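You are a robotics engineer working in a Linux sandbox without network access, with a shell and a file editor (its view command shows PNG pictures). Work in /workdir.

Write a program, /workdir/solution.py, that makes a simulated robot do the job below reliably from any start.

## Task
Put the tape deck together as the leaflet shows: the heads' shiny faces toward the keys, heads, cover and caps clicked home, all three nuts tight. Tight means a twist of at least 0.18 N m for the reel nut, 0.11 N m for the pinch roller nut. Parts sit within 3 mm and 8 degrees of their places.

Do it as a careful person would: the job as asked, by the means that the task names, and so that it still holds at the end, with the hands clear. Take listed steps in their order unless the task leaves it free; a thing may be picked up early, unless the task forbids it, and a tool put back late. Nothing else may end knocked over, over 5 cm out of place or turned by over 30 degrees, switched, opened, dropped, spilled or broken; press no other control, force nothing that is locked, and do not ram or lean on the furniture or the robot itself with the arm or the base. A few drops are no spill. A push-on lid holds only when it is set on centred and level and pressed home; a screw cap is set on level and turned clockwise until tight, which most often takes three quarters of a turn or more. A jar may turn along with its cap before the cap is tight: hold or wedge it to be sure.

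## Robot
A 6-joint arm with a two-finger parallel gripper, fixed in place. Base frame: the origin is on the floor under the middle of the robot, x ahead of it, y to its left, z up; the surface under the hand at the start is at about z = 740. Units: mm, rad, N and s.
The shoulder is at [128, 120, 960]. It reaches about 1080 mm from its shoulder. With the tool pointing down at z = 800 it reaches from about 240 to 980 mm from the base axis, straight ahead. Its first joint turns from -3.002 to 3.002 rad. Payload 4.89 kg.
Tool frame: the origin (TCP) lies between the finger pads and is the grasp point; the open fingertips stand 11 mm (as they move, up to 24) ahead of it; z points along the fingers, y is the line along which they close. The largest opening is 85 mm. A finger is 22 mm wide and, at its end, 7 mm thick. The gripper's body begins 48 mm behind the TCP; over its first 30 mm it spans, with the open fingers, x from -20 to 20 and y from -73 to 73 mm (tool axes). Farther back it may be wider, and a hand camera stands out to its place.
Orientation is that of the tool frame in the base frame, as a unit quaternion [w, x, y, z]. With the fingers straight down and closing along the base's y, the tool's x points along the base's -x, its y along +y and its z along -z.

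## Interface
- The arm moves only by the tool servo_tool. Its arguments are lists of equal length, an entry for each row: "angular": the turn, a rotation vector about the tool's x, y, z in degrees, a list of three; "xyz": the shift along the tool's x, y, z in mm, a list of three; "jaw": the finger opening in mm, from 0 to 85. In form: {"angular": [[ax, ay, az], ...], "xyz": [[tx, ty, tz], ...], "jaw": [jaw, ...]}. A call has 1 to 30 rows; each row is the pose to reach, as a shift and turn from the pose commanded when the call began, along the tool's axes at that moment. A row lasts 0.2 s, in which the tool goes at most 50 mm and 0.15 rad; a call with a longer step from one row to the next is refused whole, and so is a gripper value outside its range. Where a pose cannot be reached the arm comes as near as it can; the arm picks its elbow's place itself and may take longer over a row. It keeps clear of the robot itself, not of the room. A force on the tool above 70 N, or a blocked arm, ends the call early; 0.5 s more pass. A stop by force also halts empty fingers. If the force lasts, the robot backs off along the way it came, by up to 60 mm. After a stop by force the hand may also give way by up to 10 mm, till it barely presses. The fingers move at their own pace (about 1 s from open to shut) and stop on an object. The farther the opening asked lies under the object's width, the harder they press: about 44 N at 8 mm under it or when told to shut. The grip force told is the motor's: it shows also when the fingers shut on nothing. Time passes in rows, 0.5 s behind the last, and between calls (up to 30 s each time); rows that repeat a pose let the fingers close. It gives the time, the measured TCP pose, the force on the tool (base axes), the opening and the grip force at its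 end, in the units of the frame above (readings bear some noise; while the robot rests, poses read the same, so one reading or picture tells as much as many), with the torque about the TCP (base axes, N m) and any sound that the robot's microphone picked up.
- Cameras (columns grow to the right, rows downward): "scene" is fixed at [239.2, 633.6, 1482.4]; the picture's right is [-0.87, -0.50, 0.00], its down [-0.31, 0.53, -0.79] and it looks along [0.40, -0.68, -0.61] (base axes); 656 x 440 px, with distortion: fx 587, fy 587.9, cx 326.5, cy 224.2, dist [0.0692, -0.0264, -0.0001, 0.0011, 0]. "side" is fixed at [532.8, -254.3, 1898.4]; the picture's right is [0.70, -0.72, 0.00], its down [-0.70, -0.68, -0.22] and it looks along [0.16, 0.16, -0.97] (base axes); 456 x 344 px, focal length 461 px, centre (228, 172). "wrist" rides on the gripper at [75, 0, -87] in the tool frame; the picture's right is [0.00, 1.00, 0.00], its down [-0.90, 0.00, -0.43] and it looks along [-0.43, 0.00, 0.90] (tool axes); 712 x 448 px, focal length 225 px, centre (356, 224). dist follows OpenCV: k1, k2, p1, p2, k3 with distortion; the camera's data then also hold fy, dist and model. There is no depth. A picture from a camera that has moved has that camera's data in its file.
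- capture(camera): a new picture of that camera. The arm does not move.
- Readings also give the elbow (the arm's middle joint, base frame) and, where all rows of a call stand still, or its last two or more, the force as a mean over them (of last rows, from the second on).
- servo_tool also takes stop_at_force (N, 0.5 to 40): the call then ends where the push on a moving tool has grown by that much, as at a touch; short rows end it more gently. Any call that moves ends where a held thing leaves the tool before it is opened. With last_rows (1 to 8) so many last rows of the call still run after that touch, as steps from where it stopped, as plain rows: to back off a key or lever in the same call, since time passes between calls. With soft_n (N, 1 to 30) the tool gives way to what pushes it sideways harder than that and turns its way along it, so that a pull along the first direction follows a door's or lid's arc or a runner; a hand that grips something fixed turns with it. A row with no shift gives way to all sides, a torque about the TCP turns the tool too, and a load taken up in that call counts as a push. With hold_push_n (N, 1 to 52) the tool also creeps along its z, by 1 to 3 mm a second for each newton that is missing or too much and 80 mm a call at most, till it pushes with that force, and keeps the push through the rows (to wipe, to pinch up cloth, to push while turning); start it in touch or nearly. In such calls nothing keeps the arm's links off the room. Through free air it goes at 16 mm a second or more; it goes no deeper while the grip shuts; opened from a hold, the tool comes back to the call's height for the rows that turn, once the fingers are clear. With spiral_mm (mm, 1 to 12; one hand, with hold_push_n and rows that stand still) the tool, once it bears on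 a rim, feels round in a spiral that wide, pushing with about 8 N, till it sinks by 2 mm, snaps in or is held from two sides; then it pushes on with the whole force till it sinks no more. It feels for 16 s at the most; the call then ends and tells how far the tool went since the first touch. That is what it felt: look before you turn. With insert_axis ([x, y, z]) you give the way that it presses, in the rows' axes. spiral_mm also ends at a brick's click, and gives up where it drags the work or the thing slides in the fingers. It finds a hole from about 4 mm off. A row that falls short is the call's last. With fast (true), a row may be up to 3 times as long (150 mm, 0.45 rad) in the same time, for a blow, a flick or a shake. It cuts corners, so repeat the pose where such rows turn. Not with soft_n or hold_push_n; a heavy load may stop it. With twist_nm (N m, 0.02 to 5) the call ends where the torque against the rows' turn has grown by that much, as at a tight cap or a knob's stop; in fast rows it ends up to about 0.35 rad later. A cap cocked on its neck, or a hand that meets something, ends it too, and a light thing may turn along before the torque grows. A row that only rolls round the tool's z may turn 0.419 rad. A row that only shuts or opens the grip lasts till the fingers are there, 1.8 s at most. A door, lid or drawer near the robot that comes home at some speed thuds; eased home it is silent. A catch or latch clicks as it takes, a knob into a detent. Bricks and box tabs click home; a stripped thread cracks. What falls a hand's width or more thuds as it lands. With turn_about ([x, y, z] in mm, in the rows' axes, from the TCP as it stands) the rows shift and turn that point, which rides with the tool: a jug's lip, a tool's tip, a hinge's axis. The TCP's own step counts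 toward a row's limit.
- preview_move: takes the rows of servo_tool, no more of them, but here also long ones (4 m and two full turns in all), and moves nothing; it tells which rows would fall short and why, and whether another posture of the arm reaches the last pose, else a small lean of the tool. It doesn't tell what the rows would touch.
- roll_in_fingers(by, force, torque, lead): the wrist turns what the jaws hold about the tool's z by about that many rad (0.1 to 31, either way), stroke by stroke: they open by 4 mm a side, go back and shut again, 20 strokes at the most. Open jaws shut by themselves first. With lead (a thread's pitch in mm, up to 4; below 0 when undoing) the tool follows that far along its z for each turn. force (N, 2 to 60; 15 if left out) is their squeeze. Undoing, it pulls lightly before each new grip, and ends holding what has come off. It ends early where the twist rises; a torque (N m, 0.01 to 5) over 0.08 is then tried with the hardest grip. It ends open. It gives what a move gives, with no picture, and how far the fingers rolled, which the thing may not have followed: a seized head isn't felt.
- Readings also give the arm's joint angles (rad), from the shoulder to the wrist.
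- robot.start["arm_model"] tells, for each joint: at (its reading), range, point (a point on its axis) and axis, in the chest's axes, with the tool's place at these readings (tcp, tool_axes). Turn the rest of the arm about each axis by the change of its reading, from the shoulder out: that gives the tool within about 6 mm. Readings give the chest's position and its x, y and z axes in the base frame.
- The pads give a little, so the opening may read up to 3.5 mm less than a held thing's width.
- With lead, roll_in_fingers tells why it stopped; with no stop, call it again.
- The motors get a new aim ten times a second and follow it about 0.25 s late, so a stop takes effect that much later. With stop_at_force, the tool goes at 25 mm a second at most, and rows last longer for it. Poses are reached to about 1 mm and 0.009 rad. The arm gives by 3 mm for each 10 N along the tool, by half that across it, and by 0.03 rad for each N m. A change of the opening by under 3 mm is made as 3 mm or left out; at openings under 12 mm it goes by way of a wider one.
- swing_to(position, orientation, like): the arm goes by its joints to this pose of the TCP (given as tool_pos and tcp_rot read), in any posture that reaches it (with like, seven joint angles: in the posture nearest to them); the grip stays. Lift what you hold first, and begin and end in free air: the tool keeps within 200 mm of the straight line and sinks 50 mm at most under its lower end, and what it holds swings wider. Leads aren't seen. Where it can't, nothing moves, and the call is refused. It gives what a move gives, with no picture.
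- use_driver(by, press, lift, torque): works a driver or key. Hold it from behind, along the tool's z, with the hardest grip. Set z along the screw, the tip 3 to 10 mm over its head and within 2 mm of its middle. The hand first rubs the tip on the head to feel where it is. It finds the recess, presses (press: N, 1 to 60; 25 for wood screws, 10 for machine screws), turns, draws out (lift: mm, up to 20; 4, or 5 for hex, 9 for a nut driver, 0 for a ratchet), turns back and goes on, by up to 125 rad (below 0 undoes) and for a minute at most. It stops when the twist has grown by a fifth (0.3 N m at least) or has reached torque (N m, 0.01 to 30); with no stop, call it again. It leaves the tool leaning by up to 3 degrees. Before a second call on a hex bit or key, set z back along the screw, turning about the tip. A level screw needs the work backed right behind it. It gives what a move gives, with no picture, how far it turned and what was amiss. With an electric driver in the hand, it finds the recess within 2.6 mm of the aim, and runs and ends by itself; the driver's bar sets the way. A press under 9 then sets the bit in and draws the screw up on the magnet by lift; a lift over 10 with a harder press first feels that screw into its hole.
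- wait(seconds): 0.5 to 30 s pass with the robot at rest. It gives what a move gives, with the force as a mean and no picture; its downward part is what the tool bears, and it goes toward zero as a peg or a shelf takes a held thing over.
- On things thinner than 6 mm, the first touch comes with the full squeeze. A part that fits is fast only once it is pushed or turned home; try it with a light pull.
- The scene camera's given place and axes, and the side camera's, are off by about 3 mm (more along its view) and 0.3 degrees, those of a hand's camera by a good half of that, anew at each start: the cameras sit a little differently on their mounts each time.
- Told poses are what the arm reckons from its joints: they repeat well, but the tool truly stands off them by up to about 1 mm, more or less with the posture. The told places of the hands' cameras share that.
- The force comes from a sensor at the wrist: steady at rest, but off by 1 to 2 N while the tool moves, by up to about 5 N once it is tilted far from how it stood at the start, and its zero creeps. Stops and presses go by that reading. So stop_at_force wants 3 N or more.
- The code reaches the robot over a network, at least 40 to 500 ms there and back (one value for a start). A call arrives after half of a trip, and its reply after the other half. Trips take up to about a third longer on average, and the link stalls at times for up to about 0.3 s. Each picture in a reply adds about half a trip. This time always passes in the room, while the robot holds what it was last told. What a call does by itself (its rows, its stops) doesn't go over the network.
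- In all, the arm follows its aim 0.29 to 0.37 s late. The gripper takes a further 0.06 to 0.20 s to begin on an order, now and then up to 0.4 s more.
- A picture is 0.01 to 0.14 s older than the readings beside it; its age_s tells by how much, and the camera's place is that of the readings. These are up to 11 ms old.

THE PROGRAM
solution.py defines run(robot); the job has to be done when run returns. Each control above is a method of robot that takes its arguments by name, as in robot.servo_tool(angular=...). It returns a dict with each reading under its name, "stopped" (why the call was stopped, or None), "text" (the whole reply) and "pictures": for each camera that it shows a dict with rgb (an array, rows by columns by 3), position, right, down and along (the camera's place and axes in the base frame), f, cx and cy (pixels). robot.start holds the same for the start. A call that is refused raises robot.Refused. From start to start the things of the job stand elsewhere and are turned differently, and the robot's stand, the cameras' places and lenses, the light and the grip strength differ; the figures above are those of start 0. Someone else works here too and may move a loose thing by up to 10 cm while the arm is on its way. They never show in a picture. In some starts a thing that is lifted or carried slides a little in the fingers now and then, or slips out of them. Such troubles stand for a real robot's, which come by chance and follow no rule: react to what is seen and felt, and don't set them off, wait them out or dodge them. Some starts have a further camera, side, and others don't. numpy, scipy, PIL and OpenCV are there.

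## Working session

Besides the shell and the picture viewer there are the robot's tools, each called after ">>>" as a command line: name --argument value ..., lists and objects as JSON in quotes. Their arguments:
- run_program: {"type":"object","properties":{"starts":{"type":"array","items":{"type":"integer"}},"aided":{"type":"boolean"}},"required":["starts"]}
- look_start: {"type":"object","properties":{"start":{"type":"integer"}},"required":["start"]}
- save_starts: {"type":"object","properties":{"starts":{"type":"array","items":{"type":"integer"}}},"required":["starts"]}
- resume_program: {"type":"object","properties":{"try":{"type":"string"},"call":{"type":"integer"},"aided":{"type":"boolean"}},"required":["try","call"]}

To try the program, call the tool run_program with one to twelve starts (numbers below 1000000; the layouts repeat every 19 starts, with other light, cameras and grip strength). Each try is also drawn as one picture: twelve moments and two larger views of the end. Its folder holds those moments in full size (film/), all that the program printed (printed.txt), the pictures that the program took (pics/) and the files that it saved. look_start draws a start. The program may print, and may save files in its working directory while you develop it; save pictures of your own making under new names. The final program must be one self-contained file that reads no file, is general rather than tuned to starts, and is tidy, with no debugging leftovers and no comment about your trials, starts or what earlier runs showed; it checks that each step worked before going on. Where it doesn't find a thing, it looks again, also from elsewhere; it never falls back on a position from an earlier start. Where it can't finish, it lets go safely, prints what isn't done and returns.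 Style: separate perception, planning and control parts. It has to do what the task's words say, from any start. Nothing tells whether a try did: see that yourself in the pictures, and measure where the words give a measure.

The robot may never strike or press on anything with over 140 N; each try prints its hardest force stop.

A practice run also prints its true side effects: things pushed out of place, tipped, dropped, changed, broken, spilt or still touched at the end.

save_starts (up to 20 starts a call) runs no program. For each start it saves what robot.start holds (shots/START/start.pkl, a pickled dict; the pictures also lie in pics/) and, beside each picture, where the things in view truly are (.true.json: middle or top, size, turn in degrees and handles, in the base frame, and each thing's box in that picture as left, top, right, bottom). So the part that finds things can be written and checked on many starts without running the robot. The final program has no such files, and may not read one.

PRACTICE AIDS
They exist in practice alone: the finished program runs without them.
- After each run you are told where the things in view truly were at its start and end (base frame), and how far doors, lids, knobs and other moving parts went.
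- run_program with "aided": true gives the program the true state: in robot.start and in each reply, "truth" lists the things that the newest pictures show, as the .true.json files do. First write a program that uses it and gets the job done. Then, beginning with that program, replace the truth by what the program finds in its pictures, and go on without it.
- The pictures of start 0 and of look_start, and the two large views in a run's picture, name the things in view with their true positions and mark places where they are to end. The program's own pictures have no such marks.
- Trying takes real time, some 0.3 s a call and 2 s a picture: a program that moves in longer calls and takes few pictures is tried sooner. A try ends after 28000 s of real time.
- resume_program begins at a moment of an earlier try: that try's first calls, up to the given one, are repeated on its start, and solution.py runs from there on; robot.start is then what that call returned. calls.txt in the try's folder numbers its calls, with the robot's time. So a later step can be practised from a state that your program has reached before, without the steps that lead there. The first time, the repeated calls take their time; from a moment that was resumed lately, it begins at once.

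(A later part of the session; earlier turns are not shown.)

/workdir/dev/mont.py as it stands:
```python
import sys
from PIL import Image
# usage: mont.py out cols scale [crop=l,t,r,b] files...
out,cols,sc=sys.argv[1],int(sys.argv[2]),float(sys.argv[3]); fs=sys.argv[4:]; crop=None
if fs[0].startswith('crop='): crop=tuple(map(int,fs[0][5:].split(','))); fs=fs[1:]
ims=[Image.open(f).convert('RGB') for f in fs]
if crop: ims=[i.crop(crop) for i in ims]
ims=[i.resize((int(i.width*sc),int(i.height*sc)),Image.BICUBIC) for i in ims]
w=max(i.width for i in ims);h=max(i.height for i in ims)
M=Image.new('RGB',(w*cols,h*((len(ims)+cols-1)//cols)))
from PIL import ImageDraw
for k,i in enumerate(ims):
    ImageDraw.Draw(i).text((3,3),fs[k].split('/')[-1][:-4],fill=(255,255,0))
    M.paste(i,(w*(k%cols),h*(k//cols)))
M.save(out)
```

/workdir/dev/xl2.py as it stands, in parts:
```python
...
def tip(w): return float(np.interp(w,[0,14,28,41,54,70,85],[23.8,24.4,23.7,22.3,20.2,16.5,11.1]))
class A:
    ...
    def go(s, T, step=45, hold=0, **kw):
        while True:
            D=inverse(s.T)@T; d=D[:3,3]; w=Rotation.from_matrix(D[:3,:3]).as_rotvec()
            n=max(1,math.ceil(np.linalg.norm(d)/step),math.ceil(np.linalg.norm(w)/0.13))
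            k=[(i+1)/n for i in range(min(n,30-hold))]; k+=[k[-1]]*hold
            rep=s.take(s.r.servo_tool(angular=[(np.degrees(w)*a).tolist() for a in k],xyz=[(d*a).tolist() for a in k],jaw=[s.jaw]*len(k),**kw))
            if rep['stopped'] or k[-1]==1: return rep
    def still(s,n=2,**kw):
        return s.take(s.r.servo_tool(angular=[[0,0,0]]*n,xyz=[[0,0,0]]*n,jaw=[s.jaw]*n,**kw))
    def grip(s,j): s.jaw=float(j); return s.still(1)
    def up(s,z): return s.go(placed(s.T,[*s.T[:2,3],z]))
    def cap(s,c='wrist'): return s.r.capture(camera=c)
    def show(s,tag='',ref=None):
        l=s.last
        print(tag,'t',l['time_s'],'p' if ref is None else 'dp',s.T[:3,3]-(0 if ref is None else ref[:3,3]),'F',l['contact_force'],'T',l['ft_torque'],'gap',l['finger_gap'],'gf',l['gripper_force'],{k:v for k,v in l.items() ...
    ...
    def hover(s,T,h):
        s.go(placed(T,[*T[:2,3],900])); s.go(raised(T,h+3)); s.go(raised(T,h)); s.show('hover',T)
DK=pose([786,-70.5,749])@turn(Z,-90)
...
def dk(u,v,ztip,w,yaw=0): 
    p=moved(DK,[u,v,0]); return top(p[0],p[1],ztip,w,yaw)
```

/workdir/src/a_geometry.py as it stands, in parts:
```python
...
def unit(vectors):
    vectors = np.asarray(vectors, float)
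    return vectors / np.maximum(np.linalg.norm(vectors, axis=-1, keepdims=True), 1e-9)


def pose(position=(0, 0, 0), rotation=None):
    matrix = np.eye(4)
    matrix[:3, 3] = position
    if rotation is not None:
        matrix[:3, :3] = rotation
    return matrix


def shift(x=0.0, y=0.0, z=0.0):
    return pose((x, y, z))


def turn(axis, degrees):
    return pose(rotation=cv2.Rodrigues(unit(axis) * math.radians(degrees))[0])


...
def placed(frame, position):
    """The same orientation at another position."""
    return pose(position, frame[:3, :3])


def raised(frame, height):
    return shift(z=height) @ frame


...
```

View /tmp/m.png

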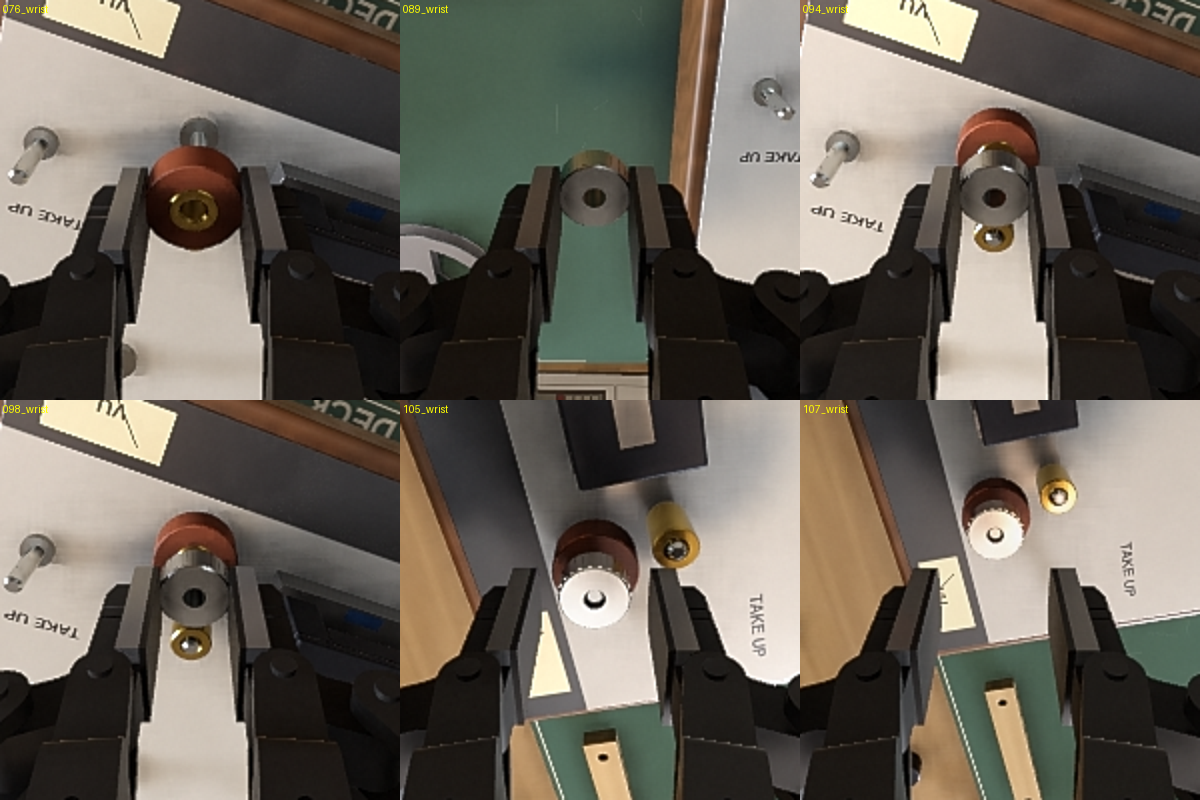

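```bash
cd /workdir; cat > dev/e6.py <<'E'
def run(robot):
    a=A(robot)
    def hd(rep):
        for t in rep.get('truth',[]):
            if 'record' in str(t.get('name')): print(t)
    hd(a.cap()); hd(a.cap('scene'))
    a.jaw=30
    a.grip(0); a.show('grip'); hd(a.cap())
E
cat src/a_geometry.py dev/xl2.py dev/e6.py > solution.py
```

```text
(no output)
```

>>> resume_program --try "007_start0" --call 3 --aided true

```text
start 0: the program ran to its end; ended at 8 s after 4 calls; force stops 0; side effects: none; picture: runs/008_start0/film.png
truly, at the start (base frame, mm): reel platter middle [817.0, 152.0, 754.0], turned -90.0 degrees; supply reel middle [913.0, 252.0, 755.0], turned -90.0 degrees; guide roller middle [565.0, -15.0, 747.0], turned -17.0 degrees; reel platter middle [535.0, -144.0, 745.0], turned 98.0 degrees; take-up reel middle [913.0, -392.0, 755.0], turned -90.0 degrees; guide roller middle [646.0, -452.0, 756.0], turned -128.0 degrees; capstan sleeve middle [650.0, 256.0, 759.0], turned -61.0 degrees; pinch roller middle [598.0, -109.0, 746.0], turned 12.0 degrees; reel nut middle [803.0, 275.0, 757.0], turned -90.0 degrees; roller cap middle [719.0, 124.0, 755.0], turned -111.0 degrees; reel nut middle [594.0, -369.0, 748.0], turned -121.0 degrees; roller cap middle [551.0, -231.0, 746.0], turned 138.0 degrees; erase head middle [631.0, 107.0, 751.0], turned 180.0 degrees; record head middle [596.0, 175.0, 748.0], turned -101.0 degrees; playback head middle [585.0, 137.0, 748.0], turned 56.0 degrees; head cover middle [685.0, -360.0, 767.0], turned -90.0 degrees
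truly, at the end (base frame, mm): reel platter middle [817.0, 152.0, 754.0], turned -90.0 degrees; supply reel middle [913.0, 252.0, 755.0], turned -90.0 degrees; guide roller middle [565.0, -15.0, 747.0], turned -17.0 degrees; reel platter middle [535.0, -144.0, 745.0], turned 98.0 degrees; take-up reel middle [913.0, -392.0, 755.0], turned -90.0 degrees; guide roller middle [646.0, -452.0, 756.0], turned -128.0 degrees; capstan sleeve middle [650.0, 256.0, 759.0], turned -61.0 degrees; pinch roller middle [598.0, -109.0, 746.0], turned 12.0 degrees; reel nut middle [803.0, 275.0, 757.0], turned -90.0 degrees; roller cap middle [719.0, 124.0, 755.0], turned -111.0 degrees; reel nut middle [594.0, -369.0, 748.0], turned -121.0 degrees; roller cap middle [551.0, -231.0, 746.0], turned 138.0 degrees; erase head middle [631.0, 107.0, 751.0], turned 180.0 degrees; record head middle [567.0, 245.0, 748.0], turned -103.0 degrees; playback head middle [585.0, 137.0, 748.0], turned 56.0 degrees; head cover middle [685.0, -360.0, 767.0], turned -90.0 degrees
{'name': 'record head', 'centre': [567.0, 245.0, 748.0], 'size': [16.0, 18.0, 26.0], 'yaw': -103.0, 'tilt': 90, 'foot_top_z': [740.0, 756.0]}
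{'name': 'record head', 'centre': [567.0, 245.0, 748.0], 'size': [16.0, 18.0, 26.0], 'yaw': -103.0, 'tilt': 90, 'foot_top_z': [740.0, 756.0]}
grip t 7.5 p [579.2 183.2 766.9] F [-0.6, -0.6, 0.2] T [0.09, -0.08, 0.08] gap 0.0 gf 33.2 {'mean force': [-0.52, -0.66, 0.31]} 
{'name': 'record head', 'centre': [567.0, 245.0, 748.0], 'size': [16.0, 18.0, 26.0], 'yaw': -103.0, 'tilt': 90, 'foot_top_z': [740.0, 756.0]}
```

```bash
cd /workdir; cat > dev/e7.py <<'E'
def run(robot):
    a=A(robot); a.jaw=30
    a.up(900)
    z=turn(Z,-2)[:3,:3]@unit([-0.895,0.446,0]); H=pose([564.76,245.79,748],np.stack([Z,np.cross(z,Z),z],1))
    al=math.radians(50); tz=-np.array([math.sin(al),0,math.cos(al)]); tx=np.array([-math.cos(al),0,math.sin(al)])
    G=pose([0.3,0,0.3],np.stack([tx,np.cross(tz,tx),tz],1))@shift(z=-tip(18))
    T=H@G
    a.go(placed(T,[*T[:2,3],900])); a.go(T@shift(z=-30)); a.cap(); a.go(T,step=10,stop_at_force=8); a.show('at',T); a.cap(); a.grip(0); a.show('grip',T); a.cap(); a.up(900); a.show('up'); a.cap()
    T=DK@shift(-20,-53,78)@G
    a.hover(T,11); a.cap()
    a.go(raised(T,-2),step=1.5,stop_at_force=5); a.show('down',T); a.cap()
    ax=(a.T[:3,:3].T@-Z).tolist()
    a.still(10,hold_push_n=15,insert_axis=ax,spiral_mm=2); a.show('spiral',T); print(a.last['stopped']); a.cap()
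    a.grip(30); a.show('open',T); a.go(a.T@shift(z=-40)); a.cap(); a.up(900)
    a.jaw=0; P=dk(-20,-53,749+87,0,0); a.hover(P,10); a.cap()
    a.go(raised(P,-3),step=1.5,stop_at_force=5); a.show('down',P)
    a.still(10,hold_push_n=30); a.show('push',P); a.up(900); a.jaw=60; a.still(3); print(a.cap()['truth'])
E
cat src/a_geometry.py dev/xl2.py dev/e7.py > solution.py
```

```text
(no output)
```

>>> resume_program --try "007_start0" --call 3 --aided true

```text
start 0: the program ran to its end; ended at 50 s after 31 calls; force stops 0; side effects: none; picture: runs/009_start0/film.png
truly, at the start (base frame, mm): reel platter middle [817.0, 152.0, 754.0], turned -90.0 degrees; supply reel middle [913.0, 252.0, 755.0], turned -90.0 degrees; guide roller middle [565.0, -15.0, 747.0], turned -17.0 degrees; reel platter middle [535.0, -144.0, 745.0], turned 98.0 degrees; take-up reel middle [913.0, -392.0, 755.0], turned -90.0 degrees; guide roller middle [646.0, -452.0, 756.0], turned -128.0 degrees; capstan sleeve middle [650.0, 256.0, 759.0], turned -61.0 degrees; pinch roller middle [598.0, -109.0, 746.0], turned 12.0 degrees; reel nut middle [803.0, 275.0, 757.0], turned -90.0 degrees; roller cap middle [719.0, 124.0, 755.0], turned -111.0 degrees; reel nut middle [594.0, -369.0, 748.0], turned -121.0 degrees; roller cap middle [551.0, -231.0, 746.0], turned 138.0 degrees; erase head middle [631.0, 107.0, 751.0], turned 180.0 degrees; record head middle [596.0, 175.0, 748.0], turned -101.0 degrees; playback head middle [585.0, 137.0, 748.0], turned 56.0 degrees; head cover middle [685.0, -360.0, 767.0], turned -90.0 degrees
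truly, at the end (base frame, mm): reel platter middle [817.0, 152.0, 754.0], turned -90.0 degrees; supply reel middle [913.0, 252.0, 755.0], turned -90.0 degrees; guide roller middle [565.0, -15.0, 747.0], turned -17.0 degrees; reel platter middle [535.0, -144.0, 745.0], turned 98.0 degrees; take-up reel middle [913.0, -392.0, 755.0], turned -90.0 degrees; guide roller middle [646.0, -452.0, 756.0], turned -128.0 degrees; capstan sleeve middle [650.0, 256.0, 759.0], turned -61.0 degrees; pinch roller middle [598.0, -109.0, 746.0], turned 12.0 degrees; reel nut middle [803.0, 275.0, 757.0], turned -90.0 degrees; roller cap middle [719.0, 124.0, 755.0], turned -111.0 degrees; reel nut middle [594.0, -369.0, 748.0], turned -121.0 degrees; roller cap middle [551.0, -231.0, 746.0], turned 138.0 degrees; erase head middle [631.0, 107.0, 751.0], turned 180.0 degrees; record head middle [732.0, -50.0, 822.0], turned -90.0 degrees; playback head middle [585.0, 137.0, 748.0], turned 56.0 degrees; head cover middle [685.0, -360.0, 767.0], turned -90.0 degrees
9, -0.01] gap 0.0 gf 35.6 {} stopped in row 9: the force on the tool changed by as much as was aske
push t 46.6 dp [-0.2  0.5 -0.9] F [-9.2, 1.2, 29.7] T [0.03, 0.31, -0.01] gap 0.0 gf 34.1 {'mean force': [-7.92, 1.15, 25.73]} 
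[{'name': 'reel platter', 'centre': [817.0, 152.0, 754.0], 'size': [54.0, 54.0, 10.0], 'yaw': -90.0, 'tilt': 0, 'foot_top_z': [749.0, 759.0]}, {'name': 'supply reel', 'centre': [913.0, 252.0, 755.0], 'size': [127.0, 127.0, 12.0], 'yaw': -90.0, 'tilt': 0, 'foot_top_z': [749.0, 761.0]}, {'name': 'guide roller', 'centre': [565.0, -15.0, 747.0], 'size': [24.0, 24.0, 14.0], 'yaw': -17.0, 'tilt': 0, 'foot_top_z': [740.0, 754.0]}, {'name': 'reel platter', 'centre': [535.0, -144.0, 745.0], 'size': [54.0, 54.0, 10.0], 'yaw': 98.0, 'tilt': 0, 'foot_top_z': [740.0, 750.0]}, {'name': 'take-up reel', 'centre': [913.0, -392.0, 755.0], 'size': [127.0, 127.0, 12.0], 'yaw': -90.0, 'tilt': 0, 'foot_top_z': [749.0, 761.0]}, {'name': 'guide roller', 'centre': [646.0, -452.0, 756.0], 'size': [24.0, 24.0, 14.0], 'yaw': -128.0, 'tilt': 0, 'foot_top_z': [749.0, 763.0]}, {'name': 'capstan sleeve', 'centre': [650.0, 256.0, 759.0], 'size': [14.0, 14.0, 20.0], 'yaw': -61.0, 'tilt': 0, 'foot_top_z': [749.0, 769.0]}, {'name': 'pinch roller', 'centre': [598.0, -109.0, 746.0], 'size': [28.0, 28.0, 13.0], 'yaw': 12.0, 'tilt': 0, 'foot_top_z': [740.0, 753.0]}, {'name': 'reel nut', 'centre': [803.0, 275.0, 757.0], 'size': [28.0, 28.0, 17.0], 'yaw': -90.0, 'tilt': 0, 'foot_top_z': [749.0, 766.0]}, {'name': 'roller cap', 'centre': [719.0, 124.0, 755.0], 'size': [18.0, 18.0, 12.0], 'yaw': -111.0, 'tilt': 0, 'foot_top_z': [749.0, 761.0]}, {'name': 'reel nut', 'centre': [594.0, -369.0, 748.0], 'size': [28.0, 28.0, 17.0], 'yaw': -121.0, 'tilt': 0, 'foot_top_z': [740.0, 757.0]}, {'name': 'roller cap', 'centre': [551.0, -231.0, 746.0], 'size': [18.0, 18.0, 12.0], 'yaw': 138.0, 'tilt': 0, 'foot_top_z': [740.0, 752.0]}, {'name': 'erase head', 'centre': [631.0, 107.0, 751.0], 'size': [16.0, 18.0, 26.0], 'yaw': 180.0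, 'tilt': 63, 'foot_top_z': [738.0, 764.0]}, {'name': 'record head', 'centre': [732.0, -50.0, 822.0], 'size': [16.0, 18.0, 26.0], 'yaw': -90.0, 'tilt': 0, 'foot_top_z': [809.0, 835.0]}, {'name': 'playback head', 'centre': [585.0, 137.0, 748.0], 'size': [16.0, 18.0, 26.0], 'yaw': 56.0, 'tilt': 90, 'foot_top_z': [740.0, 756.0]}, {'name': 'head cover', 'centre': [685.0, -360.0, 767.0], 'size': [118.0, 32.0, 33.0], 'yaw': -90.0, 'tilt': 0, 'foot_top_z': [751.0, 784.0]}]
```

```bash
cd /workdir; cut -c1-260 runs/009_start0/printed.txt; P=runs/009_start0/pics; ls $P | grep wrist.png; python dev/mont.py /tmp/m.png 4 1.5 crop=256,130,456,330 $(ls $P/*wrist.png | tail -n +2)
```

```text
at t 11.8 dp [ 0.58  0.65 -0.44] F [-0.5, -0.6, -0.1] T [0.04, -0.12, 0.05] gap 30.0 gf 0.0 {} 
grip t 13.6 dp [ 0.38  0.65 -0.24] F [-0.3, -0.5, 0.8] T [0.0, -0.04, 0.01] gap 18.0 gf 43.7 {'mean force': [-0.48, -0.57, 0.54]} 
up t 15.1 p [551.9 253.4 900.7] F [-0.6, -1.3, -0.1] T [0.14, -0.09, 0.11] gap 18.0 gf 44.0 {} 
hover t 20.9 dp [-0.7  -0.16 10.64] F [0.9, -1.0, -0.3] T [0.1, 0.07, 0.12] gap 18.0 gf 43.4 {} 
down t 23.0 dp [-0.5  -0.06  5.94] F [0.0, -0.5, 0.0] T [0.06, 0.06, 0.15] gap 18.0 gf 44.3 {} stopped in row 6: the force on the tool changed by as much as was aske
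spiral t 31.9 dp [ 0.2  -0.46 -2.36] F [0.8, -0.4, 1.1] T [0.0, 0.02, 0.12] gap 18.0 gf 44.1 {'mean force': [-0.9, -0.07, 7.38], 'the tool went since the first touch': [0.6, -0.9, -5.6], 'heard': 'snap'} stopped in row 10: it sank and bears again, or is held f
stopped in row 10: it sank and bears again, or is held from two sides; the commanded pose is now the measured one
open t 33.2 dp [ 0.2  -0.46 -2.36] F [0.4, -0.2, -0.1] T [0.03, 0.03, 0.1] gap 29.5 gf 0.0 {'mean force': [0.72, -0.16, 0.23]} 
hover t 40.9 dp [ 0.1 -0.6  9.8] F [-0.2, -0.4, -0.1] T [0.07, -0.05, 0.03] gap 0.0 gf 35.6 {} 
down t 43.9 dp [-0.3  0.2  0.7] F [-0.6, -0.7, 0.2] T [0.09, -0.09, -0.01] gap 0.0 gf 35.6 {} stopped in row 9: the force on the tool changed by as much as was aske
push t 46.6 dp [-0.2  0.5 -0.9] F [-9.2, 1.2, 29.7] T [0.03, 0.31, -0.01] gap 0.0 gf 34.1 {'mean force': [-7.92, 1.15, 25.73]} 
[{'name': 'reel platter', 'centre': [817.0, 152.0, 754.0], 'size': [54.0, 54.0, 10.0], 'yaw': -90.0, 'tilt': 0, 'foot_top_z': [749.0, 759.0]}, {'name': 'supply reel', 'centre': [913.0, 252.0, 755.0], 'size': [127.0, 127.0, 12.0], 'yaw': -90.0, 'tilt': 0, 'foot
008_wrist.png
011_wrist.png
013_wrist.png
015_wrist.png
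020_wrist.png
022_wrist.png
025_wrist.png
028_wrist.png
034_wrist.png
040_wrist.png
```

View /tmp/m.png

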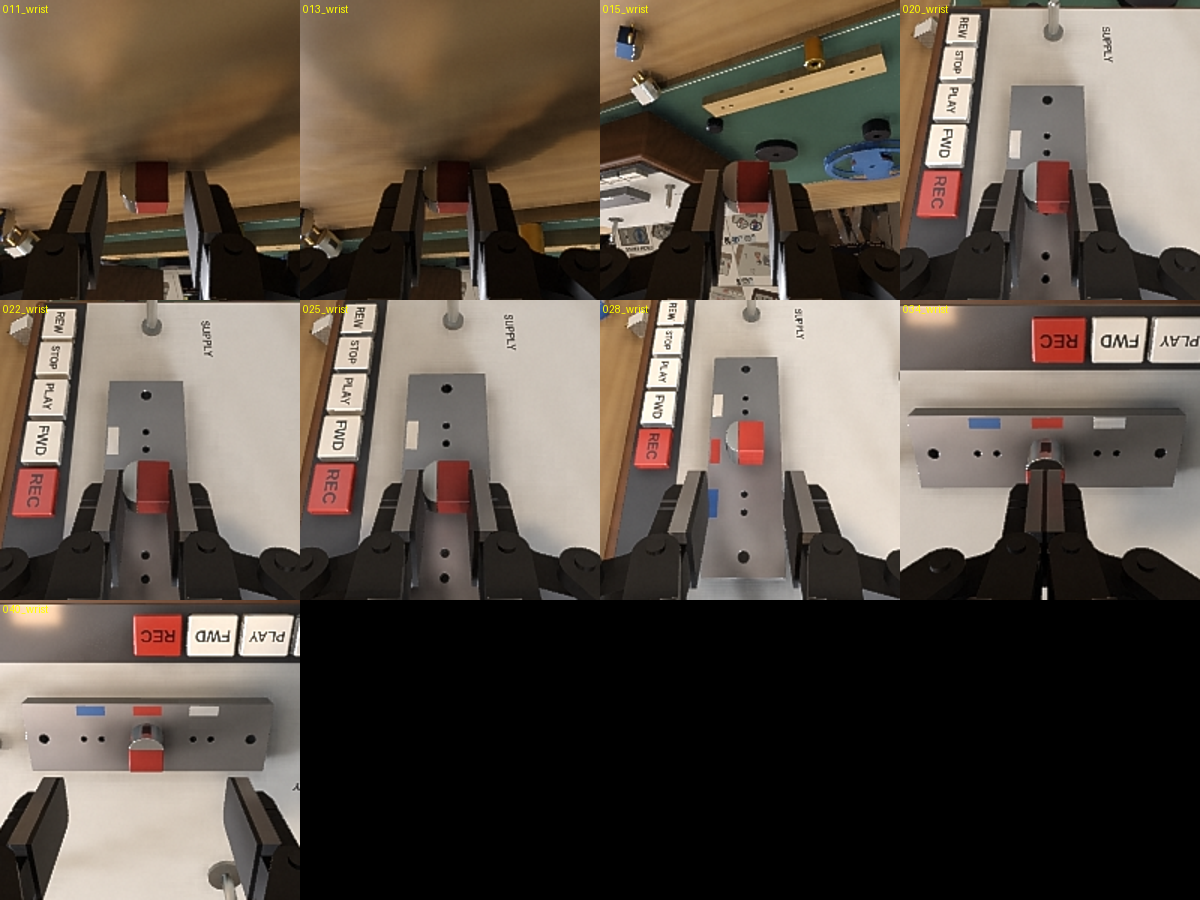

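```bash
cd /workdir; ls runs/004_start0/pics | grep wrist.png | tr '\n' ' '; cat dev/e2.py | head -40; cat dev/m4.py | head -70; cat runs/004_start0/pics/000_wrist.json; cat shots/0/pics/000_scene.json; head -c 600 shots/0/pics/000_scene.true.json
```

```text
000_wrist.png 003_wrist.png 006_wrist.png 008_wrist.png 010_wrist.png 013_wrist.png 015_wrist.png 019_wrist.png 021_wrist.png 026_wrist.png 031_wrist.png 036_wrist.png 041_wrist.png 046_wrist.png 048_wrist.png 053_wrist.png 055_wrist.png def look(x, campos, target, yaw):
    # place the camera at campos looking at target
    a = np.array(target, float) - campos; a /= np.linalg.norm(a)
    r = np.array([-math.sin(math.radians(yaw)), math.cos(math.radians(yaw)), 0.0]); r -= a * (r @ a); r /= np.linalg.norm(r)
    d = np.cross(a, r)
    C = np.array([[0, 1, 0], [-0.9026, 0, -0.4306], [-0.4306, 0, 0.9026]]).T
    R = np.stack([r, d, a], 1) @ C.T
    R = Rot.from_matrix(R).as_matrix()
    return np.array(campos, float) - R @ np.array([75, 0, -87.0]), R
def run(robot):
    x = X(robot)
    x.go([850,-70,1000], down(0,0))
    for y in (-170,-70,30):
        for z,xx in ((885,1010),(975,1060)):
            x.go([xx,y,z], down(0,35)); x.show(); x.cap()
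    x.go([850,-70,1000], down(0,0))
    x.go([690,-70,830], down(0,20)); x.show(); x.cap()
    x.go([640,-150,830], down(0,30)); x.show(); x.cap()
    x.go([640,-150,900], down(0,30)); x.go([810,-150,900], down(0,30)); x.go([810,-150,870], down(0,30)); x.show(); x.cap()
    x.go([830,-150,900], down(0,0))
    x.go([660,-360,900], down(0,0))
    x.go([650,-360,790], down(0,40)); x.show(); x.cap()
    x.go([660,-360,900], down(0,0))
    x.go([745,-250,900], down(90,0))
    x.go([745,-250,800], down(90,20)); x.show(); x.cap()
    x.go([745,-250,900], down(90,0))
    x.go([685,-360,900], down(170,0))
    x.go([705,-360,810], down(170,40)); x.show(); x.cap()
    x.go([705,-360,900], down(90,0))
    x.go([900,-392,900], down(0,0))
    x.go([900,-392,790], down(0,25)); x.show(); x.cap()
    x.go([960,-392,800], down(0,-10)); x.show(); x.cap()
    x.go([900,-392,900], down(0,0))
    x.go([600,-369,900], down(0,0))
    x.go([600,-369,780], down(0,10)); x.show(); x.cap()
    x.go([560,-231,780], down(0,10)); x.show(); x.cap()
    x.go([560,-231,900], down(0,0))
exec(open('m3.py').read().split('\nif __name__')[0])
from scipy.spatial import cKDTree
def head(x):
    back,joint,apex,hw,hh,pl,py,pr,wx,wz=x
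    s=Shape([box((-hw,hw),(joint,back),(-hh,hh)),cylinder((hw,joint-apex),(-hh,hh),0,joint),cylinder(pr,(-hh-pl,-hh),-4.5,py),cylinder(pr,(-hh-pl,-hh),4.5,py)],1.53)
    for sx in (-1,1):
        s.line((sx*hw,joint,-hh),(sx*hw,joint,hh),sx*X); s.line((-hw,joint,sx*hh),(hw,joint,sx*hh),sx*Z)
        s.line((sx*wx,apex,-wz),(sx*wx,apex,wz),-Y); s.line((-wx,apex,sx*wz),(wx,apex,sx*wz),-Y)
    return s
pics=P0('003',['025','017','020','023','014'])
def mk(c,zc,xs): 
    z=unit(zc); x=unit(xs); return pose(c,np.stack([x,np.cross(z,x),z],1))
Ts=[mk((593.86,176.13,747.84),(-.91,.41,0),Z),mk((588.34,133.7,748.2),(.69,-.72,0),Z)]
x=np.array((9,-4,-9,8,9,8,-0.5,1.5,2.5,4.))
for it in range(8):
    sh=head(x); Ts=[fitT(pics,sh,T) for T in Ts]; A=[];b=[];w=[]
    ds=[]
    for k in range(len(x)):
        d=x.copy(); d[k]+=1e-4; ds.append((np.array(head(d)._samples)[:,:3]-np.array(sh._samples)[:,:3])/1e-4)
    for j,T in enumerate(Ts):
        for p in pics:
            m=match_edges(p,sh,T,2)
            idx=cKDTree(moved(T,np.array(sh._samples)[:,:3])).query(m.points)[1]
            J=np.array([((d[idx]@T[:3,:3].T)*m.pulls).sum(1) for d in ds]).T; R=np.zeros((len(J),12)); R[:,6*j:6*j+6]=motion_rows(m,T)
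            A.append(np.c_[J,R]); b.append(m.offsets); w.append(match_weights(m,2))
    A=np.concatenate(A);b=np.concatenate(b);w=np.concatenate(w)
    reg=np.ones(22); reg[0]=1e6
    x+=np.linalg.solve(A.T@(A*w[:,None])+np.diag(reg),A.T@(w*b))[:10]
print(np.round(x,2)); np.set_printoptions(suppress=True,precision=3)
for T in Ts: print(T)
save([overlay(p,sh,T,6) for T in Ts for p in pics[:4]],'/tmp/a.png',4)
{"position": [486.4, -127.5, 1103.2], "right": [0.001, 1.0, -0.0017], "down": [0.9026, -0.0002, 0.4306], "along": [0.4306, -0.0019, -0.9026], "f": 225.3, "cx": 356.0, "cy": 224.0, "age_s": 0.107}{"position": [239.2, 633.6, 1482.4], "right": [-0.8653, -0.5012, 0.0], "down": [-0.3077, 0.5313, -0.7893], "along": [0.3956, -0.683, -0.614], "f": 587.0, "cx": 326.5, "cy": 224.2, "fy": 587.9, "dist": [0.0692, -0.0264, -0.0001, 0.0011, 0], "model": "radial", "age_s": 0.116}{"time_s": 0.0, "things": [{"name": "reel platter", "centre": [817.0, 152.0, 754.0], "size": [54.0, 54.0, 10.0], "yaw": -90.0, "tilt": 0, "foot_top_z": [749.0, 759.0], "box": [160, 295, 193, 322]}, {"name": "supply reel", "centre": [913.0, 252.0, 755.0], "size": [127.0, 127.0, 12.0], "yaw": -90.0, "tilt": 0, "foot_top_z": [749.0, 761.0], "box": [47, 296, 131, 359]}, {"name": "guide roller", "centre": [565.0, -15.0, 747.0], "size": [24.0, 24.0, 14.0], "yaw": -17.0, "tilt": 0, "foot_top_z": [740.0, 754.0], "box": [346, 294, 360, 310]}, {"name": "reel platter", "centre": [535.0, -144.0, 745.0], "
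```

```bash
cd /workdir; P=runs/004_start0/pics; python dev/mont.py /tmp/m.png 3 0.7 $(ls $P/*wrist.png | tail -n +2)
```

```text
(no output)
```

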